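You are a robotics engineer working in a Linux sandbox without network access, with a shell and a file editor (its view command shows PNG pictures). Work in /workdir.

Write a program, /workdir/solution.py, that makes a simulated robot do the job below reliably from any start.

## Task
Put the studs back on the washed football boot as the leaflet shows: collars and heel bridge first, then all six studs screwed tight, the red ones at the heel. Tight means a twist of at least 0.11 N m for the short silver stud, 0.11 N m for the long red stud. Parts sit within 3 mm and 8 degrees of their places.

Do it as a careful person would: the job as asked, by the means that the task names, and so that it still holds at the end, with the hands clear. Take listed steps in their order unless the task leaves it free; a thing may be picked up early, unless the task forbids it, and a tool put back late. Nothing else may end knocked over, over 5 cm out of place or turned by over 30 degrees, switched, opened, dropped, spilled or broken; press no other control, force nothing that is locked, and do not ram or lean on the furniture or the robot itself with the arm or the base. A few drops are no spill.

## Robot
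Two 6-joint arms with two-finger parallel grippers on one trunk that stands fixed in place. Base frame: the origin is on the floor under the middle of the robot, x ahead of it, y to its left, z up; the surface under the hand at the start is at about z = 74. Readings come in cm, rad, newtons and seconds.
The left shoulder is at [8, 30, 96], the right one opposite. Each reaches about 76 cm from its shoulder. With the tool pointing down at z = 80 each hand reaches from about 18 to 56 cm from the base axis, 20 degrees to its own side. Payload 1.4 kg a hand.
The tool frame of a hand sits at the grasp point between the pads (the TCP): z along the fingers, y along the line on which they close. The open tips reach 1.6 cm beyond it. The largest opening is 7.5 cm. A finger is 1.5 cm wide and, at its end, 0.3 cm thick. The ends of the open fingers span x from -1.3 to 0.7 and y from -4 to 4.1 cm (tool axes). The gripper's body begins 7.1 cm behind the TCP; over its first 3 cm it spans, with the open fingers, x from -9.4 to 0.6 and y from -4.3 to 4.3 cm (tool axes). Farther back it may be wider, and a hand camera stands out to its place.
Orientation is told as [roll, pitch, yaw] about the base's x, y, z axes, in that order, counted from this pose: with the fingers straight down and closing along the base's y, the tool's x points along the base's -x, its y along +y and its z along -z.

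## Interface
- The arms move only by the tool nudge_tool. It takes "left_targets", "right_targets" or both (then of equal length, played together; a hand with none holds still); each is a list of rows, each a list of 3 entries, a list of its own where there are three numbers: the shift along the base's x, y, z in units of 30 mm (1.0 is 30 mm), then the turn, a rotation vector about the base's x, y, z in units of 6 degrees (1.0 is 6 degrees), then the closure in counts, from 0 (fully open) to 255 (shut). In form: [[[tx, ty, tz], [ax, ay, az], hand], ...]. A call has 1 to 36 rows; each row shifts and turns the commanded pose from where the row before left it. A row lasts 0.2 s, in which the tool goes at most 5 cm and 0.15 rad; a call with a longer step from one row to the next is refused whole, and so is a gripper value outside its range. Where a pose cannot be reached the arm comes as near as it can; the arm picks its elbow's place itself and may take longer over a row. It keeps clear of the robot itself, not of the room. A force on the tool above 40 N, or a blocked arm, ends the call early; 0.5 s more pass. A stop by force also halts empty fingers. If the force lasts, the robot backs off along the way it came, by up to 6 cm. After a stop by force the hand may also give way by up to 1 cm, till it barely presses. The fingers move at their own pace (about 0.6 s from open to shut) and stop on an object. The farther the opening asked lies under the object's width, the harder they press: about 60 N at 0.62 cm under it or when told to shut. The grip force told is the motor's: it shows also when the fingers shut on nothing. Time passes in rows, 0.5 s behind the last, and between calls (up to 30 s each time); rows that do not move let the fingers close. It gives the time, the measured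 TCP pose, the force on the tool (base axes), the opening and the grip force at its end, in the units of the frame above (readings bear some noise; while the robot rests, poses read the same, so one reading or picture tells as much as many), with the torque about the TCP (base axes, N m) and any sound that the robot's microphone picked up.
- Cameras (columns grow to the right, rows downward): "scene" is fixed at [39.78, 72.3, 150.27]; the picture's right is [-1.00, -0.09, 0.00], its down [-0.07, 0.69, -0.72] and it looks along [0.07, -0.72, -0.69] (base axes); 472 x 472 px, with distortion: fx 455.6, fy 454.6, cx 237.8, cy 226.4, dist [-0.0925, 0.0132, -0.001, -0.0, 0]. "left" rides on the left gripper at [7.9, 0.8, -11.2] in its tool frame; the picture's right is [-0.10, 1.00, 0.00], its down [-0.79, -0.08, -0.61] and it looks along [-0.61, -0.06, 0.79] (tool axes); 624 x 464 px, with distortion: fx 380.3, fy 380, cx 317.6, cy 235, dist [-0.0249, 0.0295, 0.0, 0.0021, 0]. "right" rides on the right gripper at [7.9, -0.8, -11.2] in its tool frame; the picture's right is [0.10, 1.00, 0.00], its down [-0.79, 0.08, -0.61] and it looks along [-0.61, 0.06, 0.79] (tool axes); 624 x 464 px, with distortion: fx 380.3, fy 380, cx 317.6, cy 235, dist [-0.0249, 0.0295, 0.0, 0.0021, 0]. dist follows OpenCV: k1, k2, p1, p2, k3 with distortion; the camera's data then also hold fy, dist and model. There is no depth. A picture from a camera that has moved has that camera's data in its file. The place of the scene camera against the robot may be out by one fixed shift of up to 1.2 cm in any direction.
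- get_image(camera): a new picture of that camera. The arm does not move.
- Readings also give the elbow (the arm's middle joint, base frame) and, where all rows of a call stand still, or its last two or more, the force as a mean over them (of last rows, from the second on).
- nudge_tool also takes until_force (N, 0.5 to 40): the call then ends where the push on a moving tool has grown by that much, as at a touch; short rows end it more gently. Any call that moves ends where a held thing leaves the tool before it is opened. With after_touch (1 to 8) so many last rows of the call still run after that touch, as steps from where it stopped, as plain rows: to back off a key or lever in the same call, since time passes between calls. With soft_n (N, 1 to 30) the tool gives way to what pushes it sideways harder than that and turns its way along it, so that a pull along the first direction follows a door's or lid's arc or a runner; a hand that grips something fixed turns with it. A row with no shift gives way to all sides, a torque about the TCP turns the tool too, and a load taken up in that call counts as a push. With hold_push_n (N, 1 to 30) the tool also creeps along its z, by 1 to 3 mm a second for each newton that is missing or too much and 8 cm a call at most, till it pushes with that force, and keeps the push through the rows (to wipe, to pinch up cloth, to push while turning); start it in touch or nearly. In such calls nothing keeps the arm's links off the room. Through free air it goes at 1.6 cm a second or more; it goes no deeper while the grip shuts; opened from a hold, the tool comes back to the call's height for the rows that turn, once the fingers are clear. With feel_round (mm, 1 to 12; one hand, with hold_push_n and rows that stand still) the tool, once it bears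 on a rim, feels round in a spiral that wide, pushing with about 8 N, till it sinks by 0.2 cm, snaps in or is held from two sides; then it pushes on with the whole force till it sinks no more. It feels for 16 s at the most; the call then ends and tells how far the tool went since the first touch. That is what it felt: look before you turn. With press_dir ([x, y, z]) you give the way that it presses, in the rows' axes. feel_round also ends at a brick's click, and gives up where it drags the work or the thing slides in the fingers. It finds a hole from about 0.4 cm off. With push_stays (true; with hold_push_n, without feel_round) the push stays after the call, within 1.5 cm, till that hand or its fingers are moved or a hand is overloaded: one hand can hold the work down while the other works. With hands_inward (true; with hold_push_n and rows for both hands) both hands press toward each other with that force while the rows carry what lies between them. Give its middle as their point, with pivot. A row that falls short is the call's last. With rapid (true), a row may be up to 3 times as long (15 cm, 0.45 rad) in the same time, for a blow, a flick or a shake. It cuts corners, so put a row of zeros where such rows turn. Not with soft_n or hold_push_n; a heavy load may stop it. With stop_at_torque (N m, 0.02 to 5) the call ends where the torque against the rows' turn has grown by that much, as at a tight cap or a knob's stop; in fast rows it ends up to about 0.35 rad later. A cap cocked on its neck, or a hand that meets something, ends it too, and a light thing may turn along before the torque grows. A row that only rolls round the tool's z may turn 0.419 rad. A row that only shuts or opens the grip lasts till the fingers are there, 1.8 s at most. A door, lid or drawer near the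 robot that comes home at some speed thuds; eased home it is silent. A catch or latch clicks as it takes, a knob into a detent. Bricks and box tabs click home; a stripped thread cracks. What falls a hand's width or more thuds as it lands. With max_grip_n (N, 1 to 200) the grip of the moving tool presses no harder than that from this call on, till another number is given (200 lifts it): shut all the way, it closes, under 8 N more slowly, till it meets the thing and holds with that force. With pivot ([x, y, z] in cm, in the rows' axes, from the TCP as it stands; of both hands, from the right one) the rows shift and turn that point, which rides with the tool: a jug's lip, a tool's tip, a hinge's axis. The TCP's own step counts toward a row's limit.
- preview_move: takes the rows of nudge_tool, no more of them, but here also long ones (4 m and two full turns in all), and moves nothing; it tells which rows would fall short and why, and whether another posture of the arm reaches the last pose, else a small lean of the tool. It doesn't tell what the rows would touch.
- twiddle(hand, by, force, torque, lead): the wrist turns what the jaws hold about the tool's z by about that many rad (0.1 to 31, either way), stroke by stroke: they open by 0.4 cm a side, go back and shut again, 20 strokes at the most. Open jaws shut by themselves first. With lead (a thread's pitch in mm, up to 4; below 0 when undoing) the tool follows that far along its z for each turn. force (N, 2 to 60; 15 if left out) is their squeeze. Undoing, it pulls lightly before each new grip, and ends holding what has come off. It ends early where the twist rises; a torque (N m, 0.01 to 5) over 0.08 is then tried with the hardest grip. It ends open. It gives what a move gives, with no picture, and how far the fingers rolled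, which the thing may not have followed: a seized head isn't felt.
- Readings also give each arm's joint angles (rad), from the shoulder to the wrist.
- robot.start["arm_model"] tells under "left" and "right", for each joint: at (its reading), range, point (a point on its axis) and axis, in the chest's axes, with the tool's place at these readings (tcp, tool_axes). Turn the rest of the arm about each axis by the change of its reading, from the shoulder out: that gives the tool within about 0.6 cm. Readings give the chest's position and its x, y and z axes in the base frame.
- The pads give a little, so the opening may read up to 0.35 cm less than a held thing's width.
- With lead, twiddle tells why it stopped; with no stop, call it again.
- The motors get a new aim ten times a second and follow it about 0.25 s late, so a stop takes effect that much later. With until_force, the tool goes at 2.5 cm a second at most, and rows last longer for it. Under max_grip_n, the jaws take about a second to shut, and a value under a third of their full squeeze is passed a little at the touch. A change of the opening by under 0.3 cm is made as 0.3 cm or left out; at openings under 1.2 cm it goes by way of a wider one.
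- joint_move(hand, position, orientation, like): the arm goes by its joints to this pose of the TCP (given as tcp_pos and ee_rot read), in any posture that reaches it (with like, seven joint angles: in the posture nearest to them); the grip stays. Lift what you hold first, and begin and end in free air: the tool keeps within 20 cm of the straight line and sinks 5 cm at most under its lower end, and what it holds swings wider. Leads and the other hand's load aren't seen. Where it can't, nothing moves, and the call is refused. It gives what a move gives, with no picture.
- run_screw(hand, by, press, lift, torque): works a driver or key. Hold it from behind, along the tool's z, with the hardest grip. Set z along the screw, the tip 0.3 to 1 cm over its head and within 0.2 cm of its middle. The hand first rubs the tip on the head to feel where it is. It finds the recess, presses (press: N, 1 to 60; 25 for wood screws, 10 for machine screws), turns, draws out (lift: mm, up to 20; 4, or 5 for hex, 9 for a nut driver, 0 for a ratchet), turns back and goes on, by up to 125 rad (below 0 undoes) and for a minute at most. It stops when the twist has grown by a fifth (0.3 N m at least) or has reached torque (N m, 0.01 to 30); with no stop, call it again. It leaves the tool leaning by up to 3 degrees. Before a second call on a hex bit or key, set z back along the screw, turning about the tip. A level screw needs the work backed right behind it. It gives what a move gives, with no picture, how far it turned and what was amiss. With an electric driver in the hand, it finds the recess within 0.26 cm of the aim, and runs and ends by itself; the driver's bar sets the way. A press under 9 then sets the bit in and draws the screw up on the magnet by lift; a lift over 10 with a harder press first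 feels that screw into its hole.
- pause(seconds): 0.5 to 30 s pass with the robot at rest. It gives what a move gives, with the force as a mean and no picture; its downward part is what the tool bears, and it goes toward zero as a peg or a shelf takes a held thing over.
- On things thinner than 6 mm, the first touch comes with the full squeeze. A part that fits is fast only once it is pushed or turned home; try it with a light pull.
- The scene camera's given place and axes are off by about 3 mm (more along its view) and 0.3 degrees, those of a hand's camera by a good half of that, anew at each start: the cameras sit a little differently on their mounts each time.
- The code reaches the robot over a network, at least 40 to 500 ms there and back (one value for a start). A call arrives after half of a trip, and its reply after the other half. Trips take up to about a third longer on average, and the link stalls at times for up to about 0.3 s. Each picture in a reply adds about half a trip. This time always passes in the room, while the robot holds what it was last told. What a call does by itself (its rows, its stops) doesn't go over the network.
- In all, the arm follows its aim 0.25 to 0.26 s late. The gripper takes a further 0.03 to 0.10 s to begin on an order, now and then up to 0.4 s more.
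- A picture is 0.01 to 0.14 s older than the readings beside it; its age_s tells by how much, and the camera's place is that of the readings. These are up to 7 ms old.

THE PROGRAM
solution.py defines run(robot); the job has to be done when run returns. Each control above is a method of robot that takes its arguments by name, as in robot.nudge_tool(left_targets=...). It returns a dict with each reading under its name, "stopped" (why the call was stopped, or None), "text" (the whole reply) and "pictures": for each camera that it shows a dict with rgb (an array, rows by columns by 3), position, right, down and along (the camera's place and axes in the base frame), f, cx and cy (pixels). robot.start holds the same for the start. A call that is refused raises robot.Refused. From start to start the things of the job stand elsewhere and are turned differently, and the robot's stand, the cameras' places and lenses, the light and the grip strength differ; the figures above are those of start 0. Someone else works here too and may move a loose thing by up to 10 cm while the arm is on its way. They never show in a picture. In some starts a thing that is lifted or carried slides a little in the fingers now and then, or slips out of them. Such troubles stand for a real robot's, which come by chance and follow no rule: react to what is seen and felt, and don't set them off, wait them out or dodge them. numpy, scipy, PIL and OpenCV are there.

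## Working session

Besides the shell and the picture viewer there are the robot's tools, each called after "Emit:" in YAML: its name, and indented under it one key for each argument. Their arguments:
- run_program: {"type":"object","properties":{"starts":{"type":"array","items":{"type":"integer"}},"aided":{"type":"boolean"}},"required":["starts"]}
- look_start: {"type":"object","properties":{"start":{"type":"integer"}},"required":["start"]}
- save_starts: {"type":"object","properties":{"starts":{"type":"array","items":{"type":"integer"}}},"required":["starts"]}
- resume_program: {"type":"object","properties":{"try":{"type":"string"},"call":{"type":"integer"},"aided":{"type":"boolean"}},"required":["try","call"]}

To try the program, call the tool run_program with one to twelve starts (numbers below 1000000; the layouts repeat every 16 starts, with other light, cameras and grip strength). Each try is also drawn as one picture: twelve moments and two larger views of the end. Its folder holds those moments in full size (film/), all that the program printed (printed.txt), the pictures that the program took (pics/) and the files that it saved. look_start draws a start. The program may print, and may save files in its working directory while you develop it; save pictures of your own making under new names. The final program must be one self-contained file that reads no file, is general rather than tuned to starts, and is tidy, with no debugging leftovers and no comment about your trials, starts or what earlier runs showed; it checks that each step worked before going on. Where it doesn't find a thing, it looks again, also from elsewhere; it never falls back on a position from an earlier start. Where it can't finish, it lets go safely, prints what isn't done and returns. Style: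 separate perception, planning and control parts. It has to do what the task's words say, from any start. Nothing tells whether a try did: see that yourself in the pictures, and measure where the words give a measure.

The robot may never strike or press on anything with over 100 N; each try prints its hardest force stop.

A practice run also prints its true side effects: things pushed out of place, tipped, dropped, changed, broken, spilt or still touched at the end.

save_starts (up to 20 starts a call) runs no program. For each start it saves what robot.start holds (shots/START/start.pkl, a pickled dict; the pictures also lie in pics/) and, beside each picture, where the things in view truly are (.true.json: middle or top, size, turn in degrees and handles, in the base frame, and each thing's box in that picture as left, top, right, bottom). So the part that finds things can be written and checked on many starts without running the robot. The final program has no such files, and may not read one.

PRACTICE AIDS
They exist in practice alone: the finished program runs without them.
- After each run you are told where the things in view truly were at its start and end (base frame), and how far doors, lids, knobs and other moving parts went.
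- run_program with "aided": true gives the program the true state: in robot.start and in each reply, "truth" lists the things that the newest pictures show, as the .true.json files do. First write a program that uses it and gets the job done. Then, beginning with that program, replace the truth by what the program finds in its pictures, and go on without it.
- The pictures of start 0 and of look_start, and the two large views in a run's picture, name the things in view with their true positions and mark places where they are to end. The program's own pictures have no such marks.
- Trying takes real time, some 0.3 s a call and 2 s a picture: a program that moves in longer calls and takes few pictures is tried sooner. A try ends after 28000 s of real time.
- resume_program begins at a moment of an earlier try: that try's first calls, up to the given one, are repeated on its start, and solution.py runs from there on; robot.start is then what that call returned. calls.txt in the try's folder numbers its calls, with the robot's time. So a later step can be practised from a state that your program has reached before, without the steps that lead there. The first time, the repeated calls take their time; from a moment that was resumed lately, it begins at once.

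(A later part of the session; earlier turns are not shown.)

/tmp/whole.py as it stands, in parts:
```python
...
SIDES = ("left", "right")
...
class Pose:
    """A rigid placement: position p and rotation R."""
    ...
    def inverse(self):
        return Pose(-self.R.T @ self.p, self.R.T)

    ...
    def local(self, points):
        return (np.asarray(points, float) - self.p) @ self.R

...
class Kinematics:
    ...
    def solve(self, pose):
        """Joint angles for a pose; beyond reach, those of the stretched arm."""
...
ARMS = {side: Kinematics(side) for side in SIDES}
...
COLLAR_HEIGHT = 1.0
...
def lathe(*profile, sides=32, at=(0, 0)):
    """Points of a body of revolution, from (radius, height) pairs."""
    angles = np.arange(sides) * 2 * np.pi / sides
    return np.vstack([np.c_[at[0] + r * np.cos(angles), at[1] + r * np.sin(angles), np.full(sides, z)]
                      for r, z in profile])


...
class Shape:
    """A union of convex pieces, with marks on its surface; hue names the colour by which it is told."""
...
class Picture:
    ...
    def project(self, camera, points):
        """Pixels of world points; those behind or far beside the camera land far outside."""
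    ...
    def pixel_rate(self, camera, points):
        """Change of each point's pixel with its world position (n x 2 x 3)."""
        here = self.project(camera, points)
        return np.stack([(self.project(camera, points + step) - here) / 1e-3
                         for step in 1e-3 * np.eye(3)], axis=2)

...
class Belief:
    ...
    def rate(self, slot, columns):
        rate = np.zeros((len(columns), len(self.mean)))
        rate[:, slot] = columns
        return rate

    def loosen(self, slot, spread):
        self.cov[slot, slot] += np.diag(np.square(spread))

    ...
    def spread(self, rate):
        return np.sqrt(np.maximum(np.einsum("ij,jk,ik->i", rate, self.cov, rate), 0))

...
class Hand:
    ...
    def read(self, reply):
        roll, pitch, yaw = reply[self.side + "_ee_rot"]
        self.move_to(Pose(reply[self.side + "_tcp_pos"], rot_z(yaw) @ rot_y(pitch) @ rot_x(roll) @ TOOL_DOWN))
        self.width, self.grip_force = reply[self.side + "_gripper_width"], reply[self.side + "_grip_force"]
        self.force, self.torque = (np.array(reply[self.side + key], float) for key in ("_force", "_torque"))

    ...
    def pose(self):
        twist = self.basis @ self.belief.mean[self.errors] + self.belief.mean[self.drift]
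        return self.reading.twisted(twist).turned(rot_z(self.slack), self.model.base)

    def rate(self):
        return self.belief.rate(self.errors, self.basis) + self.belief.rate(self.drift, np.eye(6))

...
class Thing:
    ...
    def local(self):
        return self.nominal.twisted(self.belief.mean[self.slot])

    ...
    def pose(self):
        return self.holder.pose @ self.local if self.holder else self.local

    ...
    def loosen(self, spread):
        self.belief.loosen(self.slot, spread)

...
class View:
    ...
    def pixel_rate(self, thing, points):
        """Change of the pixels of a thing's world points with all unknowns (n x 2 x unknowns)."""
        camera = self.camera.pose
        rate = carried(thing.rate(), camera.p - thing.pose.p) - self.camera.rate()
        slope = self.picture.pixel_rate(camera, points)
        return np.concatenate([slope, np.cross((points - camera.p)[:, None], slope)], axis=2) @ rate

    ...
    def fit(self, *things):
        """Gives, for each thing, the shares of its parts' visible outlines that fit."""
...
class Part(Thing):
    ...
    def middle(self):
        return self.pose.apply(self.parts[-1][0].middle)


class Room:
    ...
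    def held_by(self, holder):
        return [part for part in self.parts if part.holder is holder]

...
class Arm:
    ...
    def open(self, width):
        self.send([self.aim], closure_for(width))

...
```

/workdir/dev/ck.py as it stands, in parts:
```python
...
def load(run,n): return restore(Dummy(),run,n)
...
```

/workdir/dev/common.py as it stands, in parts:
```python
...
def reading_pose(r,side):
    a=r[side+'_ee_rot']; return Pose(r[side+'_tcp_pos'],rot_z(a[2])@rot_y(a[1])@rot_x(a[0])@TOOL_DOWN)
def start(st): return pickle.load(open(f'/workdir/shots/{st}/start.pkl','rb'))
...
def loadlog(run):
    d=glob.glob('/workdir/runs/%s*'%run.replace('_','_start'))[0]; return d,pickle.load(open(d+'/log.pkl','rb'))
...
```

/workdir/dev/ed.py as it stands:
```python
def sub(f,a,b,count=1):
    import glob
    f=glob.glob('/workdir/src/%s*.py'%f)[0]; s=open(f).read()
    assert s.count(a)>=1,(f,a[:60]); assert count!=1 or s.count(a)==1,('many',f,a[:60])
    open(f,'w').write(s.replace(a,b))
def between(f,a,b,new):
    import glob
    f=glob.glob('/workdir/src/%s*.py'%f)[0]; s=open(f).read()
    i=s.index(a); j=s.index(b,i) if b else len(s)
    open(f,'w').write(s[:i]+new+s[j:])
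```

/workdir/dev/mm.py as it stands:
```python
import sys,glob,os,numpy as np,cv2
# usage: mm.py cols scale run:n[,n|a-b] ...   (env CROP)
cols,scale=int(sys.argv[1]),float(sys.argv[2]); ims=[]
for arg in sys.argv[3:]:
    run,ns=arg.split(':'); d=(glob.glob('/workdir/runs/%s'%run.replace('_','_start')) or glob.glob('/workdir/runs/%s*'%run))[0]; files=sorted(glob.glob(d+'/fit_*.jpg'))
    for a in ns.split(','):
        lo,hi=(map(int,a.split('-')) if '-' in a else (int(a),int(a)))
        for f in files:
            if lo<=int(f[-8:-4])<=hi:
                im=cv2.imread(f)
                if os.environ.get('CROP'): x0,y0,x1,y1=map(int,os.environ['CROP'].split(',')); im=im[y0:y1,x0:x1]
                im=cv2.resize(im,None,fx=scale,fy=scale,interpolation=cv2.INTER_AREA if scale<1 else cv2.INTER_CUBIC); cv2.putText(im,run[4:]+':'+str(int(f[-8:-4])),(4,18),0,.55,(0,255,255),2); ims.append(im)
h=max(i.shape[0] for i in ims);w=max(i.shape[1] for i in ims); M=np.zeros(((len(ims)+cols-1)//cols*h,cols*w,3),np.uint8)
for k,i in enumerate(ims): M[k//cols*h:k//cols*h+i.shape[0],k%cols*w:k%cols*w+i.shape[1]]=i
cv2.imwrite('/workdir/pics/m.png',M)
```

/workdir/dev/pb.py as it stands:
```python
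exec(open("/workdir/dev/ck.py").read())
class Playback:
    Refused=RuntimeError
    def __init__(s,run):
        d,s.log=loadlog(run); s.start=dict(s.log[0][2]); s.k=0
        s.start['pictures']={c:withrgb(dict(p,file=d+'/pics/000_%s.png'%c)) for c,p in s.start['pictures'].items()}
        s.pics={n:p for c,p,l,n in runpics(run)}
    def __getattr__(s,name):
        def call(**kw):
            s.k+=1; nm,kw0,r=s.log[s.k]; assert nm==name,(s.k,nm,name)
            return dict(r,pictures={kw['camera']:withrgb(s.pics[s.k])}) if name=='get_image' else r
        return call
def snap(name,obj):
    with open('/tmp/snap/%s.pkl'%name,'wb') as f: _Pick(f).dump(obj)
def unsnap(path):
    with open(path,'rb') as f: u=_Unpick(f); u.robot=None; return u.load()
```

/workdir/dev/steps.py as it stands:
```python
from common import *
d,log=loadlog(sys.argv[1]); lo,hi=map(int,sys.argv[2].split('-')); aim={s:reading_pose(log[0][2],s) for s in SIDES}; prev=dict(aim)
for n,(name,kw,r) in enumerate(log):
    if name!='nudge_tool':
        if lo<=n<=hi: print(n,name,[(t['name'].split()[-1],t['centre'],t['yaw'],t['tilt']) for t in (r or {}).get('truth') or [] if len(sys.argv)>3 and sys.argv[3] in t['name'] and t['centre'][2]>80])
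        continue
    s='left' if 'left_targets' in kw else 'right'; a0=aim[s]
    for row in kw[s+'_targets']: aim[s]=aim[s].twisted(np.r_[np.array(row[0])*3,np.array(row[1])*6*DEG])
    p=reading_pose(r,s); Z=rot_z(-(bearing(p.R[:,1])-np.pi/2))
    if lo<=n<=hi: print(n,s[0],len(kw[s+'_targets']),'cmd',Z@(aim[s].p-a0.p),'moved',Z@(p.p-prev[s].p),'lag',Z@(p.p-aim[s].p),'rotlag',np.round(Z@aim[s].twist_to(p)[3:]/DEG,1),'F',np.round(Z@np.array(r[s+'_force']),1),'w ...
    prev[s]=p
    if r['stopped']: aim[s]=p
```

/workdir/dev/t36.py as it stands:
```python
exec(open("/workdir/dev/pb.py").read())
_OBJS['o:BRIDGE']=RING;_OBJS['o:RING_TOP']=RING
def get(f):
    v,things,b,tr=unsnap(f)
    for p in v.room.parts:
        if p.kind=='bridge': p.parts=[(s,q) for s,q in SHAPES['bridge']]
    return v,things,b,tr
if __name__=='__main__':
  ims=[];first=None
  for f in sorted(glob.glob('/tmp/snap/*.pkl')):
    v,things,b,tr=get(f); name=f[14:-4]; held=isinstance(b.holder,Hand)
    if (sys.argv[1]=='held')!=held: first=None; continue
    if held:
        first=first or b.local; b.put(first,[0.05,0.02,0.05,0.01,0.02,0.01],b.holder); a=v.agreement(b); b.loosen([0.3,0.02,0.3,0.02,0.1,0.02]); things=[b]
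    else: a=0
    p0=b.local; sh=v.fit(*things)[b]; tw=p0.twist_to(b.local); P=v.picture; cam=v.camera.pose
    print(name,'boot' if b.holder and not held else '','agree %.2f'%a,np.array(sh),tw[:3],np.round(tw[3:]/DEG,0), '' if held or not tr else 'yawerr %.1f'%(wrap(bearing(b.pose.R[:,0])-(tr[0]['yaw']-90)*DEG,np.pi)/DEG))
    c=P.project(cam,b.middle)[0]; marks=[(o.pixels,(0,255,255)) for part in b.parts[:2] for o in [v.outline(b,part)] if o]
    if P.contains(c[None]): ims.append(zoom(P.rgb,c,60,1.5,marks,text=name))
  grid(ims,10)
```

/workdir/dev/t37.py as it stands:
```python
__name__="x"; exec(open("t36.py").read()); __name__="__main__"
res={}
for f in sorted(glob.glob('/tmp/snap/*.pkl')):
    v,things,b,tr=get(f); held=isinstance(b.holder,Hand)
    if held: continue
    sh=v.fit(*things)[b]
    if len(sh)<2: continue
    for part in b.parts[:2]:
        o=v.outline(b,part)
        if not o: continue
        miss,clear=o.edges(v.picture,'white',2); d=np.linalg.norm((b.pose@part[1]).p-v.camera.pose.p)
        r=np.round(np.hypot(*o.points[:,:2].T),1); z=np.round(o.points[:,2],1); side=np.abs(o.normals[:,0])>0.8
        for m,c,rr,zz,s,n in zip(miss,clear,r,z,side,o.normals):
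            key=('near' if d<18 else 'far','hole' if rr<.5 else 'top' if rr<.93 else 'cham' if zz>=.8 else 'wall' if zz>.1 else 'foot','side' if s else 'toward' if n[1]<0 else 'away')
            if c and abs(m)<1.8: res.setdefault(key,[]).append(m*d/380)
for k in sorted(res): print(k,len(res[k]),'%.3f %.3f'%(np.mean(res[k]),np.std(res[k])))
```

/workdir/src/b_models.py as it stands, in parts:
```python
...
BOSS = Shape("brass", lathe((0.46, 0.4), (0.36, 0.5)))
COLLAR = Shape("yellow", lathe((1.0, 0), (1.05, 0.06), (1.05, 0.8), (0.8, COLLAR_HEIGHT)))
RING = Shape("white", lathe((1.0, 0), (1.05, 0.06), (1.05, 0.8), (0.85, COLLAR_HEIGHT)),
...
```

```bash
cd /workdir/dev; cat > t38.py <<'E'
__name__="x"; exec(open("t36.py").read()); __name__="__main__"
for name in ('104_0265','104_0267','110_0339','110_0341','97_0230','97_0232','98_0326','98_0328'):
    v,things,b,tr=get('/tmp/snap/027_%s.pkl'%name); cam0=v.camera.pose; h=v.camera.holder
    parts=v.room.held_by(v.room.boot); p0=[p.local.p for p in parts]
    v.fit(*[t for t in things if t is not b]); cam=v.camera.pose
    print(name,'mount',v.belief.mean[v.camera.slot][:3],'cam moved along',(cam.p-cam0.p)@cam.R[:,2], 'spread',v.belief.spread(v.camera.rate()[:3]-v.room.boot.rate()[:3]))
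    for p in parts:
        m,c=v.belief.mean.copy(),v.belief.cov.copy(); a=p.pose.p; los=(a-cam.p)/np.linalg.norm(a-cam.p)
        p.loosen([.5,.5,.5,0,0,0]); sh=v.fit(p)[p]
        if sh: print('   ',p.kind,np.array(sh),'d %.1f'%np.linalg.norm(a-cam.p),'along %.2f'%((p.pose.p-a)@los),'across',(p.pose.p-a)-((p.pose.p-a)@los)*los)
        v.belief.mean,v.belief.cov=m,c
E
python t38.py; python - <<'E'
import glob,json,collections
c=collections.Counter()
for f in glob.glob('/workdir/shots/*/pics/*scene*.true.json'):
    d=json.load(open(f)); d=d if isinstance(d,list) else d.get('things',d)
    for t in d:
        if 'bridge' in t['name'] or 'collar' in t['name']: c[(t['name'][:12],tuple(t.get('size',())))]+=1
print(c)
E
```

```text
104_0265 mount [ 0.03 -0.19 -0.14] cam moved along 0.003311686415710185 spread [0.11 0.08 0.08]
    collar [1.] d 36.5 along 0.19 across [-0.    0.   -0.01]
    collar [1.] d 31.3 along 0.20 across [-0.01 -0.   -0.  ]
    bridge [0.83 0.74] d 20.2 along -0.41 across [-0.03 -0.   -0.02]
104_0267 mount [ 0.03 -0.19 -0.14] cam moved along 0.04341594755114622 spread [0.07 0.09 0.07]
    collar [1.] d 31.1 along 0.01 across [-0.    0.01 -0.02]
    collar [1.] d 24.3 along -0.39 across [ 0.    0.01 -0.  ]
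    collar [1.] d 28.3 along -0.16 across [-0.01 -0.01 -0.  ]
    collar [1.] d 28.5 along -0.21 across [-0.   -0.01  0.  ]
    bridge [0.65] d 23.4 along -0.68 across [-0.06 -0.04 -0.07]
110_0339 mount [ 0.03 -0.04 -0.04] cam moved along -0.008224878014724032 spread [0.1  0.08 0.07]
    collar [1.] d 36.0 along -0.18 across [-0.04 -0.01 -0.02]
    collar [1.] d 31.1 along 0.07 across [ 0.01 -0.01  0.02]
    collar [1.] d 29.0 along -0.22 across [ 0.01  0.01 -0.  ]
    bridge [0.8 0.8] d 20.4 along -0.53 across [ 0.02  0.04 -0.02]
110_0341 mount [ 0.03 -0.04 -0.04] cam moved along 0.017185439779354474 spread [0.07 0.09 0.07]
    collar [1.] d 30.5 along -0.12 across [0.01 0.01 0.  ]
    collar [1.] d 28.5 along -0.18 across [-0.01 -0.01 -0.  ]
    collar [1.] d 24.7 along -0.47 across [ 0.    0.01 -0.  ]
    collar [1.] d 28.0 along -0.33 across [-0.01  0.01 -0.01]
    bridge [0.79 0.6 ] d 25.7 along -0.23 across [0.02 0.03 0.03]
97_0230 mount [-0.04 -0.    0.21] cam moved along -0.0031513959392013642 spread [0.09 0.08 0.07]
    collar [1.] d 30.6 along 0.15 across [0. 0. 0.]
    collar [1.] d 35.6 along -0.18 across [-0.04 -0.01 -0.01]
    collar [1.] d 28.6 along -0.20 across [ 0.02  0.01 -0.  ]
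    bridge [0.77 0.72] d 19.9 along -0.54 across [-0.03  0.01 -0.03]
97_0232 mount [-0.04 -0.    0.21] cam moved along -0.009916979603808428 spread [0.07 0.09 0.07]
    collar [1.] d 27.9 along -0.12 across [-0.  0. -0.]
    collar [1.] d 30.0 along -0.15 across [-0.  0. -0.]
    collar [1.] d 27.5 along -0.27 across [ 0.01  0.01 -0.  ]
    collar [1.] d 24.2 along -0.37 across [ 0.   -0.01  0.  ]
98_0326 mount [-0.27 -0.06  0.23] cam moved along 0.012285168653080544 spread [0.1  0.07 0.07]
    collar [1.] d 36.0 along 0.18 across [ 0.  0. -0.]
    collar [1.] d 30.8 along 0.09 across [ 0.   -0.01  0.01]
    collar [1.] d 35.1 along -0.12 across [-0.01  0.01 -0.03]
    bridge [0.88 0.84] d 19.7 along -0.51 across [-0.04  0.04 -0.07]
    collar [1.] d 29.4 along -0.21 across [-0.02  0.   -0.01]
98_0328 mount [-0.27 -0.06  0.23] cam moved along 0.0033658253736314745 spread [0.07 0.08 0.07]
    collar [1.] d 30.5 along -0.10 across [-0.    0.01 -0.01]
    collar [1.] d 28.0 along -0.15 across [-0. -0.  0.]
    collar [1.] d 28.4 along -0.29 across [0.01 0.01 0.  ]
    bridge [0.77] d 24.2 along -0.59 across [-0.08  0.08 -0.04]
    collar [1.] d 24.7 along -0.38 across [-0.  0. -0.]
Counter({('yellow stud ', (2.1, 2.1, 1.0)): 137, ('white heel b', (2.1, 6.1, 1.0)): 36})
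```

```bash
cd /workdir/dev; python - <<'E'
from ed import *
between('b','RING = ','BAR =','''RING = Shape("white", lathe((1.03, 0), (1.07, 0.05), (1.07, 0.8), (0.88, COLLAR_HEIGHT)),
             marks=[lathe(circle) for circle in ((1.07, 0.8), (0.88, COLLAR_HEIGHT), (0.43, COLLAR_HEIGHT))])
''')
sub('b','lathe((1.0, 0), (1.05, 0.06), (1.05, 0.8), (0.8, COLLAR_HEIGHT)))','lathe((1.01, 0), (1.06, 0.06), (1.06, 0.8), (0.83, COLLAR_HEIGHT)))')
E
python t38.py | grep -v mount | awk '{for(i=1;i<=NF;i++) if($i=="along") print $1,$(i-1),$(i+1)}' | sort | tr '\n' ';'; python t37.py | grep near;  python t36.py held | awk 'NR%3==0'
```

```text
bridge 19.7 -0.36;bridge 20.0 -0.38;bridge 20.2 -0.25;bridge 20.5 -0.35;bridge 23.4 -0.30;bridge 24.2 -0.17;bridge 25.7 -0.03;collar 24.2 -0.28;collar 24.3 -0.27;collar 24.7 -0.28;collar 24.7 -0.39;collar 27.5 -0.17;collar 27.9 -0.03;collar 28.0 -0.09;collar 28.0 -0.27;collar 28.3 -0.09;collar 28.4 -0.20;collar 28.5 -0.10;collar 28.5 -0.13;collar 28.6 -0.16;collar 29.0 -0.20;collar 29.4 -0.22;collar 30.0 -0.05;collar 30.5 -0.01;collar 30.5 -0.09;collar 30.6 0.23;collar 30.8 0.16;collar 31.1 0.07;collar 31.1 0.14;collar 31.4 0.26;collar 35.1 -0.11;collar 35.6 -0.16;collar 36.0 -0.17;collar 36.0 0.25;collar 36.5 0.24;('near', 'cham', 'away') 190 -0.010 0.016
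('near', 'cham', 'side') 240 -0.010 0.012
('near', 'cham', 'toward') 385 -0.010 0.012
('near', 'foot', 'side') 90 -0.009 0.019
('near', 'foot', 'toward') 217 0.004 0.022
('near', 'hole', 'away') 249 0.001 0.014
('near', 'hole', 'side') 80 -0.006 0.012
('near', 'hole', 'toward') 266 -0.008 0.016
('near', 'top', 'away') 463 -0.006 0.016
('near', 'top', 'side') 106 -0.004 0.029
('near', 'top', 'toward') 244 -0.017 0.011
('near', 'wall', 'side') 165 -0.020 0.018
102_0249  agree 0.24 [0.93 0.72] [ 0.18  0.01 -0.16] [-0.  1.  0.] 
102_0276  agree 0.36 [0.55 0.46] [ 0.13 -0.01 -0.35] [  1. -11.   0.] 
104_0250  agree 0.20 [0.83 0.66] [-0.02 -0.01 -0.14] [ 1.  0. -0.] 
110_0160  agree 0.44 [0.53 0.44] [ 0.01 -0.03 -0.34] [-7. -3. -3.] 
110_0219  agree 0.18 [0.89 0.81] [ 0.17  0.   -0.05] [ 0.  1. -0.] 
110_0242  agree 0.17 [0.96 0.78] [ 0.15  0.01 -0.02] [ 0.  1. -0.] 
110_0272  agree 0.17 [0.93 0.71] [ 0.16  0.01 -0.04] [0. 0. 0.] 
110_0299  agree 0.24 [0.83 0.86] [0.13 0.   0.01] [0. 0. 0.] 
110_0327  agree 0.80 [0.89 0.72] [-0.04  0.    0.09] [-0.  0.  0.] 
97_0208  agree 0.39 [0.44 0.55] [ 0.44 -0.   -0.44] [-2.  3.  2.] 
98_0175  agree 0.79 [1.   0.71] [-0.04  0.01  0.1 ] [1. 2. 1.] 
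98_0211  agree 0.32 [0.43 0.86] [-0.05  0.05 -0.04] [-1.  2. -2.] 
98_0244  agree 0.19 [0.72 0.88] [ 0.02  0.01 -0.25] [ 0.  1. -0.] 
98_0275  agree 0.34 [0.96 0.88] [ 0.02  0.01 -0.25] [0. 1. 0.] 
98_0310  agree 0.51 [1.  0.6] [ 0.13  0.01 -0.3 ] [0. 1. 0.] 
```

```bash
cd /workdir/dev; python - <<'E'
from common import *
for d in sorted(glob.glob('/workdir/runs/0*_start*/log.pkl')):
    try: log=pickle.load(open(d,'rb'))
    except Exception: continue
    T={}
    for n,kw,r in log:
        for t in (r or {}).get('truth') or []:
            if 'stud' in t['name'] and t['centre'][2]>89 and t['tilt']<2: T[(t['name'][:8],round(t['centre'][0]),round(t['centre'][1]))]=t
    reds=[t['centre'] for k,t in T.items() if 'red' in t['name'] and t['centre'][2]<90.7]
    if len(reds)>=2: print(d[14:27],reds)
E
grep -h -i "red" /workdir/start0/pics/000_scene.json | head -3; python -c "
import json;d=json.load(open('/workdir/shots/0/pics/000_scene.true.json'));print(json.dumps(d)[:900])"
```

```text
024_start4/lo [[52.0, 11.8, 90.6], [48.0, 11.8, 90.6]]
027_start104/ [[52.0, 11.8, 90.6], [48.0, 11.8, 90.6]]
027_start110/ [[52.0, 21.8, 90.6], [48.0, 21.8, 90.6]]
027_start98/l [[52.0, 11.8, 90.6], [48.0, 11.8, 90.6]]
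{"time_s": 0.0, "things": [{"name": "yellow stud collar", "centre": [52.4, 26.4, 74.5], "size": [2.1, 2.1, 1.0], "yaw": 75.0, "tilt": 0, "foot_top_z": [74.0, 75.0], "box": [188, 336, 199, 348]}, {"name": "yellow stud collar", "centre": [57.7, 38.1, 74.5], "size": [2.1, 2.1, 1.0], "yaw": 165.0, "tilt": 0, "foot_top_z": [74.0, 75.0], "box": [147, 390, 159, 403]}, {"name": "yellow stud collar", "centre": [44.5, 16.1, 74.5], "size": [2.1, 2.1, 1.0], "yaw": 145.0, "tilt": 0, "foot_top_z": [74.0, 75.0]}, {"name": "yellow stud collar", "centre": [62.6, 16.6, 74.5], "size": [2.1, 2.1, 1.0], "yaw": -84.0, "tilt": 0, "foot_top_z": [74.0, 75.0], "box": [147, 292, 158, 302]}, {"name": "white heel bridge", "centre": [73.0, 19.2, 74.5], "size": [2.1, 6.1, 1.0], "yaw": 116.0, "tilt": 0, "foot_top_z": [74.0, 75.0], "box": [86, 295, 116, 311]}, {"name": "short silver stud", "centre": [42.3, -24.1, 76.0],
```

```bash
cd /workdir/dev; python steps.py 027_97 169-188 | cut -c1-170; cat > t39.py <<'E'
__name__="x"; exec(open("t36.py").read()); __name__="__main__"
for name in ('97_0171','97_0173','97_0178','97_0180','97_0187'):
    v,things,b,tr=get('/tmp/snap/027_%s.pkl'%name); h=v.camera.holder
    rate=v.pixel_rate(b,b.middle[None])[0]
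    print(name,'reading',h.reading.p,'pose',h.pose.p,'q',h.q,'part',b.pose.p,'px spread',v.belief.spread(rate),'hand spread',v.belief.spread(h.rate()[:3]), v.picture.project(v.camera.pose,b.middle))
E
python t39.py; CROP=100,60,530,460 python mm.py 4 1 027_97:171,173,178,180
```

```text
169 l 10 cmd [17.82 24.95  5.31] moved [17.89 24.79  5.83] lag [ 0.13 -0.18  0.1 ] rotlag [-0.  -0.2 -0. ] F [-2.9 -0.2 -1. ] w 3.69 
170 l 5 cmd [  5.    -0.04 -16.  ] moved [  5.02  -0.03 -15.79] lag [ 0.15 -0.18  0.31] rotlag [-0.  -0.5 -0. ] F [-6.7  1.1  1.3] w 7.5 
171 get_image []
172 l 4 cmd [ 9.53 -1.53 -3.54] moved [ 9.88 -1.46 -3.11] lag [ 0.45 -0.15  0.74] rotlag [-0.4 -1.7  0. ] F [-14.1   4.4   2.5] w 3.32 
173 get_image []
174 l 1 cmd [0. 0. 3.] moved [-0.56  0.19  1.55] lag [-0.11  0.05 -0.71] rotlag [0.3 0.7 0.1] F [-6.8  2.1 -1. ] w 3.32 
175 l 21 cmd [-23.96  53.23  16.34] moved [-23.82  53.04  16.96] lag [ 0.08 -0.09 -0.09] rotlag [ 0.3 -0.1 -0.2] F [ 3.7 -0.5  1.9] w 3.32 
176 get_image []
177 l 19 cmd [ 46.38 -17.36 -15.88] moved [ 46.29 -17.35 -15.62] lag [0.03 0.01 0.17] rotlag [ 0.1 -0.2  0.3] F [-6.9  0.7  0.8] w 7.5 
178 get_image []
179 l 4 cmd [ 9.48 -1.   -3.47] moved [ 9.26 -0.78 -4.7 ] lag [-0.19  0.22 -1.06] rotlag [0.3 0.9 0.1] F [14.7 -4.5 -3.3] w 2.88 
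180 get_image []
181 l 1 cmd [ 0.6  -0.53  0.22] moved [ 1.37 -0.83  2.91] lag [ 0.57 -0.07  1.63] rotlag [-0.5 -2.2  0.3] F [-8.2  2.2  2. ] w 2.88 
182 l 3 cmd [-1.16  0.26 -3.1 ] moved [-1.46  0.35 -4.8 ] lag [ 0.28  0.01 -0.07] rotlag [-0.2 -0.3  0.1] F [-4.4  1.3  2.6] w 2.88 
183 l 1 cmd [0.35 0.27 1.1 ] moved [-0.03  0.18  0.71] lag [-0.1  -0.09 -0.45] rotlag [-0.   0.3  0.2] F [-4.3  2.1 -0.5] w 2.88 
184 l 1 cmd [0.36 0.11 0.59] moved [ 0.71 -0.09  1.77] lag [ 0.25 -0.29  0.73] rotlag [-0.5 -0.9  0.2] F [-6.5  1.6  1.7] w 2.88 
185 l 1 cmd [-0.18  0.15 -0.62] moved [-0.39  0.19 -1.3 ] lag [ 0.04 -0.25  0.05] rotlag [-0.1 -0.1  0.1] F [1.5 0.7 0.5] w 2.88 
186 l 1 cmd [ 0.17  0.02 -0.92] moved [ 0.21  0.02 -0.73] lag [ 0.08 -0.26  0.24] rotlag [-0.1 -0.2 -0. ] F [-8.8  1.   1.6] w 2.88 
187 get_image []
188 l 1 cmd [ 0.02 -0.52 -0.91] moved [ 0.1  -0.27 -1.05] lag [ 0.16 -0.    0.1 ] rotlag [-0.2 -0.5  0.2] F [-8.2  2.9  1.9] w 2.88 
97_0171 reading [66.38 35.32 84.43] pose [64.96 35.09 83.26] q [ 0.09  0.9   1.22  0.23 -0.01 -0.02] part [75.72 37.68 74.  ] px spread [9.84 4.76] hand spread [0.21 0.26 0.1 ] [[343.92 131.79]]
97_0173 reading [75.84 37.33 80.63] pose [74.61 37.44 79.2 ] q [ 0.06  1.36  0.62  0.17  0.23 -0.18] part [75.56 37.67 74.  ] px spread [2.72 2.82] hand spread [0.21 0.27 0.12] [[305.78  96.88]]
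97_0178 reading [66.33 35.67 84.2 ] pose [64.89 35.75 83.1 ] q [ 0.09  0.91  1.21  0.24  0.   -0.02] part [75.89 38.17 74.  ] px spread [9.54 4.54] hand spread [0.2  0.24 0.09] [[337.87 137.74]]
97_0180 reading [75.13 37.79 79.02] pose [73.88 37.94 77.65] q [ 0.08  1.36  0.67  0.15  0.19 -0.16] part [75.51 38.12 74.  ] px spread [2.49 2.43] hand spread [0.2  0.24 0.11] [[303.98 143.71]]
97_0187 reading [75.79 37.88 78.08] pose [74.52 37.71 76.47] q [ 0.08  1.41  0.62  0.13  0.19 -0.16] part [75.59 38.08 74.  ] px spread [2.02 2.  ] hand spread [0.2  0.24 0.08] [[315.32 168.91]]
```

View /workdir/pics/m.png

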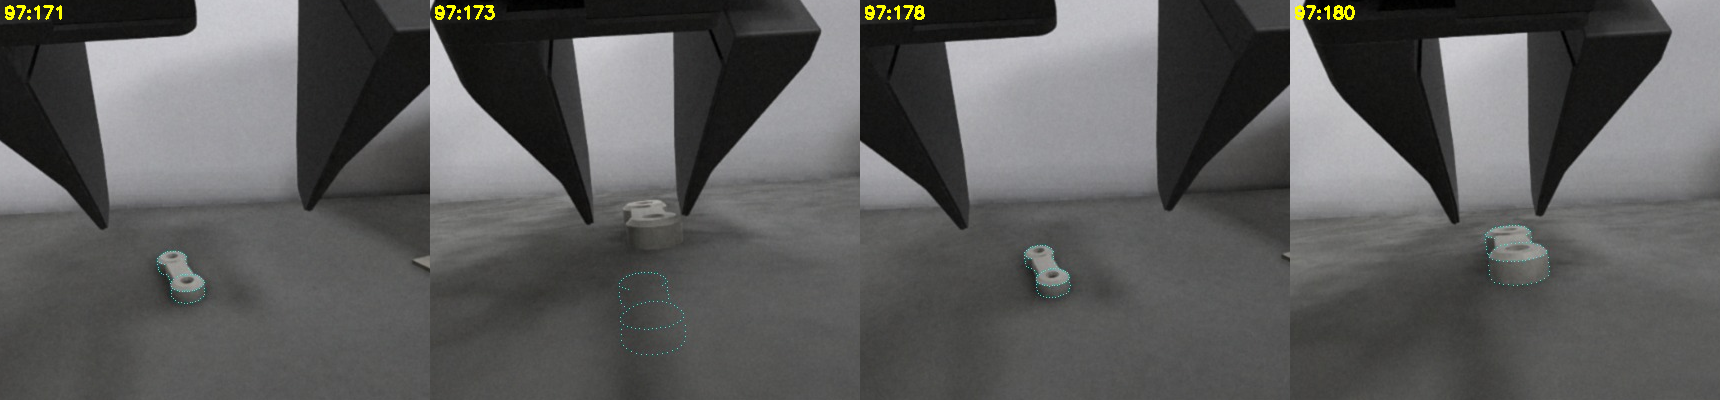

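```bash
cd /workdir/dev; cat > t40.py <<'E'
from common import *
rows=[]
for run in ('027_97','027_98','027_101','027_102','027_104','027_110'):
    d,log=loadlog(run); mount={s:reading_pose(log[0][2],s).inverse()@Pose(log[0][2]['pictures'][s]['position'],np.array([log[0][2]['pictures'][s][k] for k in ('right','down','along')]).T) for s in SIDES}
    for n,(name,kw,r) in enumerate(log):
        if r and 'left_tcp_pos' in r: last=r; ln=n
        if name=='get_image' and kw['camera']!='scene':
            s=kw['camera']; p=r['pictures'][s]; cam=Pose(p['position'],np.array([p[k] for k in ('right','down','along')]).T); now=cam@mount[s].inverse()
            before=[x for _,_,x in log[:n] if x and 'left_tcp_pos' in x][-1]
            dv=now.p-reading_pose(before,s).p; q=ARMS[s].solve(now); rows.append((np.linalg.norm(dv),q[2]))
            if np.linalg.norm(dv)>.15: print(run,n,dv,'elbow %.2f'%q[2],'age',p.get('age_s'),sorted(r.keys())[:6] if n==173 else '')
rows=np.array(rows)
for lo,hi in ((0,.65),(.65,.75),(.75,.85),(.85,1),(1,1.3),(1.3,3)):
    m=(rows[:,1]>lo)&(rows[:,1]<=hi); print(lo,hi,m.sum(),np.percentile(rows[m,0],[50,90,100]) if m.any() else '')
E
python t40.py; grep -n "^17[2-4]\|^18[01]" ../runs/027_start97/calls.txt | cut -c1-200
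```

```text
027_97 7 [-0.16  0.12  0.06] elbow 0.94 age 0.034 
027_97 34 [-0.08  0.08 -0.1 ] elbow 1.88 age 0.026 
027_97 173 [-0.33  0.03 -0.68] elbow 0.62 age 0.048 ['pictures', 'stopped', 'taken', 'text', 'truth']
027_97 180 [-0.22 -0.14 -0.48] elbow 0.67 age 0.045 
027_97 273 [0.14 0.06 0.03] elbow 0.71 age 0.019 
027_97 416 [ 0.07  0.14 -0.01] elbow 1.29 age 0.033 
027_98 364 [ 0.09 -0.1  -0.12] elbow 0.60 age 0.038 
027_98 468 [ 0.08 -0.13 -0.05] elbow 2.36 age 0.036 
027_98 499 [ 0.04 -0.06 -0.16] elbow 0.24 age 0.025 
027_98 501 [ 0.1  -0.08 -0.1 ] elbow 0.43 age 0.034 
027_98 749 [ 0.11 -0.12  0.01] elbow 1.20 age 0.051 
027_101 11 [ 0.19 -0.09  0.01] elbow 1.61 age 0.016 
027_102 87 [-0.06  0.15 -0.03] elbow 1.93 age 0.023 
027_102 193 [ 0.03 -0.15  0.04] elbow 1.47 age 0.054 
027_102 203 [ 0.07 -0.14  0.05] elbow 1.17 age 0.027 
027_102 207 [-0.11 -0.   -0.12] elbow 1.05 age 0.049 
027_104 154 [-0.07 -0.18 -0.09] elbow 1.50 age 0.102 
027_104 198 [-0.02  0.17  0.03] elbow 0.83 age 0.092 
027_104 200 [ 0.04  0.26 -0.09] elbow 0.78 age 0.091 
027_104 215 [0.04 0.12 0.08] elbow 1.00 age 0.086 
027_104 307 [ 0.12 -0.1  -0.03] elbow 0.87 age 0.075 
027_104 442 [ 0.04 -0.04 -0.19] elbow 0.64 age 0.094 
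027_104 687 [ 0.12 -0.1   0.04] elbow 2.03 age 0.082 
027_110 11 [ 0.08 -0.13  0.08] elbow 0.81 age 0.036 
027_110 88 [-0.08  0.18  0.  ] elbow 2.41 age 0.046 
027_110 148 [0.03 0.12 0.1 ] elbow 0.91 age 0.036 
027_110 299 [-0.09 -0.14  0.01] elbow 2.26 age 0.034 
027_110 377 [ 0.15 -0.12 -0.05] elbow 0.66 age 0.023 
027_110 379 [-0.09 -0.1   0.14] elbow 0.75 age 0.041 
027_110 381 [-0.13 -0.12 -0.06] elbow 0.88 age 0.023 
027_110 494 [-0.13  0.02 -0.22] elbow 0.98 age 0.035 
027_110 747 [ 0.04 -0.15 -0.  ] elbow 0.80 age 0.014 
027_110 770 [-0.05  0.16 -0.01] elbow 2.02 age 0.047 
027_110 773 [ 0.22 -0.08  0.12] elbow 2.05 age 0.032 
027_110 1101 [-0.11 -0.1   0.01] elbow 1.24 age 0.05 
027_110 1207 [0.18 0.11 0.14] elbow 1.04 age 0.026 
0 0.65 9 [0.16 0.31 0.75]
0.65 0.75 11 [0.09 0.2  0.55]
0.75 0.85 27 [0.1  0.17 0.28]
0.85 1 71 [0.06 0.13 0.25]
1 1.3 129 [0.07 0.13 0.25]
1.3 3 349 [0.06 0.11 0.26]
172:172 226.7 s nudge_tool
173:173 226.8 s get_image
174:174 227.8 s nudge_tool
180:180 240.6 s get_image
181:181 241.6 s nudge_tool
```

```bash
cd /workdir; cat > solution.py <<'E'
def run(robot):
    print(robot.start.get('left_tcp_pos'))
    for k in range(10):
        r=robot.pause(seconds=0.5); print(r['time_s'],r['left_tcp_pos'],r['left_force'])
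    for dz in (-0.3,0.3,-0.3):
        r=robot.nudge_tool(left_targets=[[[0,0,dz],[0,0,0],142]]); print('move',r['time_s'],r['left_tcp_pos'],r['left_force'])
        for k in range(4):
            r=robot.pause(seconds=0.5); print(r['time_s'],r['left_tcp_pos'],r['left_force'])
E
```

```text
(no output)
```

Emit:
resume_program:
  try: "027_start97"
  call: 172
  aided: true

```text
start 97: the program ran to its end; ended at 255 s after 25 calls; force stops 0; side effects: none; picture: runs/028_start97/film.png
truly, at the start (base frame, cm): yellow stud collar middle [34.6, 35.1, 74.5], turned 16.0 degrees; yellow stud collar middle [38.7, 49.1, 74.5], turned -49.0 degrees; yellow stud collar middle [53.6, 34.7, 74.5], turned -128.0 degrees; yellow stud collar middle [54.5, 27.7, 74.5], turned -51.0 degrees; white heel bridge middle [77.0, 37.6, 74.5], turned -70.0 degrees; short silver stud middle [50.0, -5.5, 74.7], turned 152.0 degrees; short silver stud middle [40.9, -18.1, 76.0], turned -62.0 degrees; short silver stud middle [44.4, -12.7, 76.0], turned -45.0 degrees; short silver stud middle [45.3, -17.2, 76.0], turned -28.0 degrees; long red stud middle [48.8, -11.9, 76.3], turned -11.0 degrees; long red stud middle [49.7, -16.4, 76.3], turned 6.0 degrees; stud block middle [44.8, -15.0, 75.0], turned -79.0 degrees
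truly, at the end (base frame, cm): yellow stud collar middle [48.0, 3.0, 89.8], turned -40.0 degrees; yellow stud collar middle [46.7, 9.0, 89.8], turned -111.0 degrees; yellow stud collar middle [52.4, 3.0, 89.8], turned -166.0 degrees; yellow stud collar middle [52.9, 9.1, 89.8], turned 9.0 degrees; white heel bridge middle [77.0, 37.8, 74.5], turned -72.0 degrees; short silver stud middle [50.0, -5.5, 74.7], turned 152.0 degrees; short silver stud middle [40.9, -18.1, 76.0], turned -62.0 degrees; short silver stud middle [44.4, -12.7, 76.0], turned -45.0 degrees; short silver stud middle [45.3, -17.2, 76.0], turned -28.0 degrees; long red stud middle [48.8, -11.9, 76.3], turned -11.0 degrees; long red stud middle [49.7, -16.4, 76.3], turned 6.0 degrees; leaflet middle [76.1, -1.6, 87.3], turned -70.0 degrees
[76.2, 37.3, 81.33]
227.8 [75.64, 37.3, 80.21] [-10.0, -0.5, 0.0]
229.0 [75.65, 37.29, 80.22] [-9.2, -0.9, -0.3]
230.1 [75.66, 37.29, 80.24] [-9.2, 0.1, -0.1]
231.2 [75.67, 37.29, 80.25] [-8.9, -0.8, -0.3]
232.4 [75.66, 37.27, 80.25] [-7.9, -0.2, 0.0]
233.5 [75.66, 37.27, 80.26] [-8.8, -0.6, 0.6]
234.6 [75.67, 37.27, 80.27] [-8.7, -0.7, 0.4]
235.7 [75.68, 37.27, 80.29] [-7.8, -0.2, 0.3]
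236.9 [75.69, 37.26, 80.3] [-8.0, -0.6, 0.5]
238.0 [75.72, 37.25, 80.33] [-8.3, 0.0, 0.0]
move 239.4 [75.89, 37.27, 80.07] [-2.6, -0.8, 0.1]
240.5 [75.88, 37.3, 80.05] [-2.3, 0.1, 0.7]
241.6 [75.88, 37.3, 80.05] [-1.1, 0.6, 1.7]
242.8 [75.88, 37.3, 80.04] [-1.8, -0.1, 0.8]
243.9 [75.88, 37.29, 80.04] [-1.9, 0.8, 0.2]
move 244.8 [75.66, 37.26, 79.93] [-4.8, 0.0, -1.5]
245.9 [75.66, 37.25, 79.9] [-2.5, 0.0, 0.2]
247.0 [75.66, 37.25, 79.91] [-2.5, 0.0, -0.8]
248.1 [75.66, 37.24, 79.93] [-3.5, 0.4, -0.2]
249.2 [75.67, 37.24, 79.94] [-3.0, 0.0, -0.7]
move 250.1 [75.8, 37.25, 79.6] [5.2, -0.2, -0.1]
251.2 [75.8, 37.26, 79.62] [3.7, 0.0, 0.3]
252.3 [75.8, 37.26, 79.62] [3.7, 0.5, -1.0]
253.4 [75.8, 37.26, 79.61] [3.1, 0.3, 0.1]
254.6 [75.79, 37.26, 79.61] [3.5, -0.3, -0.3]
```

```bash
cd /workdir/dev; awk '$1>=762 && $1<=905' ../runs/027_start110/trace.txt | grep -v "route\|fit wo" | cut -c1-175; CROP=170,110,460,400 python mm.py 6 1.05 027_110:795-860
```

```text
765 tight ([48.0, 3.0, 90.3], -159.0, 0) strokes 1 -0.1 :: |757 z-0.1 1.39 1.32 1.46 1.43 1.30 1.45 1.43 
765 CHECKPOINT Step(kind='silver stud', socket=array([ -3.3, -12.8,   0. ])) t=1339
765 choose 0.73 right silver stud [ 48.33 -19.65  74.67] grip [ 47.53 -19.57  75.89] y-6 t33 to [34.4   1.4  74.67]
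768  refit True silver stud [ 48.12 -19.69  74.67] h-175
768 choose 0.73 right silver stud [ 48.12 -19.69  74.67] grip [ 47.31 -19.75  75.89] y5 t33 to [34.38  1.42 74.67]
770  refit True silver stud [ 48.05 -19.68  74.67] h-171
773  refit True silver stud [ 48.04 -19.64  74.67] h-171
775  shut r p [ 47.26 -19.8   75.86] lag [0.17 0.12 0.07] F [-2.1 -0.3  1.1] w 1.47
776 took 1.47 [-0.    0.   -0.03]
780  fit 
782  fit 
789 lowered [ 0.3  -0.21  0.15] r p [34.59  0.93 76.01] lag [0.26 0.43 0.96] F [-1.3 -1.   5.5] w 1.47
792 choose 0.72 left silver stud [34.59  2.08 74.67] grip [34.59  1.31 75.85] y-90 t-10 to [46.05  9.33 90.81]
796  refit True silver stud [34.9   1.61 74.67] h-91
796 choose 0.72 left silver stud [34.9   1.61 74.67] grip [34.89  0.84 75.85] y-91 t-10 to [46.02  9.35 90.8 ]
798  refit True silver stud [34.79  1.58 74.67] h-95
801  refit True silver stud [34.73  1.67 74.67] h-95
803  shut l p [34.68  0.92 75.85] lag [-0.08 -0.05  0.43] F [-2.   1.7  0.6] w 1.48
804 took 1.47 [-0.01 -0.   -0.01]
808  fit co1.00 | co1.00 | co0.81 | co0.97
812  fit co1.00 | co1.00
820 lowered [ 0.04 -0.02  0.09] l p [45.06  9.88 91.61] lag [0.04 0.   0.82] F [ 0.4 -0.2  0.7] w 1.47
826 started ([46.0, 8.8, 91.4], 16.0, 0)
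826 sweep left 0.94 [ 33.    32.71 -87.29]
826 sweep right 0.91 [ 52.   104.48 -15.52]
829  fit co1.00 | co0.96 | co0.96 | co1.00
831  fit co0.95 | co0.88 | co1.00 | co1.00 | br0.95 br0.90 br1.00
833  fit co0.94 | co1.00 | co1.00 | co1.00 | br0.84 br0.88 br1.00
840  shut l p [45.69  8.99 92.19] lag [-0.2   0.11  0.26] F [-0.9  0.6 -0.2] w 0.0
842  fit co0.88 | co0.96 | co0.89 | br0.95 br0.94 br0.95
843  shut l p [45.64  8.99 92.17] lag [-0.2   0.14  0.24] F [ 0.3  0.6 -0.2] w 0.07
845  fit co0.88 | co0.96 | co0.89 | br0.97 br0.94 br0.82
846  shut l p [45.64  8.99 92.17] lag [-0.21  0.14  0.24] F [-0.1  0.2  0.6] w 0.0
848  fit co0.88 | co0.96 | co0.93 | br0.97 br0.94 br0.95
850  shut l p [45.82  9.07 92.03] lag [-0.15  0.07  0.31] F [0.2 0.8 0.5] w 0.07
852  fit co0.79 | co0.96 | co0.93 | br0.89 br0.94 br0.68
854  shut l p [45.6   9.18 92.24] lag [-0.22  0.17  0.22] F [-1.1  0.5  1. ] w 0.08
856  fit co0.88 | co0.96 | co0.89 | br0.89 br0.94 br0.95
856 MISHAP the silver stud does not stand in its socket |835 z-0.2 1.31 1.31 
859  fit co0.89 | co0.90 | co1.00 | co0.90 | br1.00 br1.00 br1.00
859 study [49.31 22.14 89.28] leaf 0.98 [44.27 -6.97 74.  ] [('red', 46, -12), ('red', 49, -8), ('sil', 36, 26)]
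859 CHECKPOINT Step(kind='silver stud', socket=array([ -3.3, -12.8,   0. ])) t=1476
859 choose 0.66 left silver stud [36.16 25.73 74.67] grip [36.37 26.47 75.85] y75 t-10 to [46.07  9.32 90.78]
860  STOP out of reach l p [25.18 27.98 91.06] lag [0. 0. 0.] F [1.3 2.3 2.3] w 7.47
861  refit True silver stud [35.86 26.06 74.67] h-61
861 choose 0.71 left silver stud [35.86 26.06 74.67] grip [35.88 26.03 75.89] y-61 t33 to [34.41  1.45 74.67]
863  refit True silver stud [35.91 26.   74.67] h-65
866  refit True silver stud [35.96 25.98 74.67] h-65
870  shut l p [36.04 25.99 75.83] lag [ 0.05  0.11 -0.09] F [-1.2  0.5  0.8] w 1.47
871 took 1.47 [-0.04 -0.   -0.04]
874  fit 
876  fit 
884 lowered [ 0.18  0.21 -0.12] l p [34.62  1.25 75.71] lag [ 0.15 -0.22  0.84] F [-0.9  1.2  7.1] w 1.47
887 choose 0.72 left silver stud [34.66  1.59 74.67] grip [34.66  0.83 75.85] y-90 t-10 to [46.07  9.35 90.78]
889  refit True silver stud [34.81  1.53 74.67] h-94
889 choose 0.72 left silver stud [34.81  1.53 74.67] grip [34.76  0.76 75.85] y-94 t-10 to [46.04  9.36 90.77]
891  refit True silver stud [34.72  1.55 74.67] h-98
894  refit True silver stud [34.67  1.45 74.67] h-98
897  shut l p [34.66  0.64 75.77] lag [0.22 0.09 0.1 ] F [0.8 0.1 1.5] w 1.47
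898 took 1.47 [ 0.05 -0.   -0.08]
902  fit co1.00 | co1.00 | co0.86 | co1.00
904  fit co1.00 | co1.00
```

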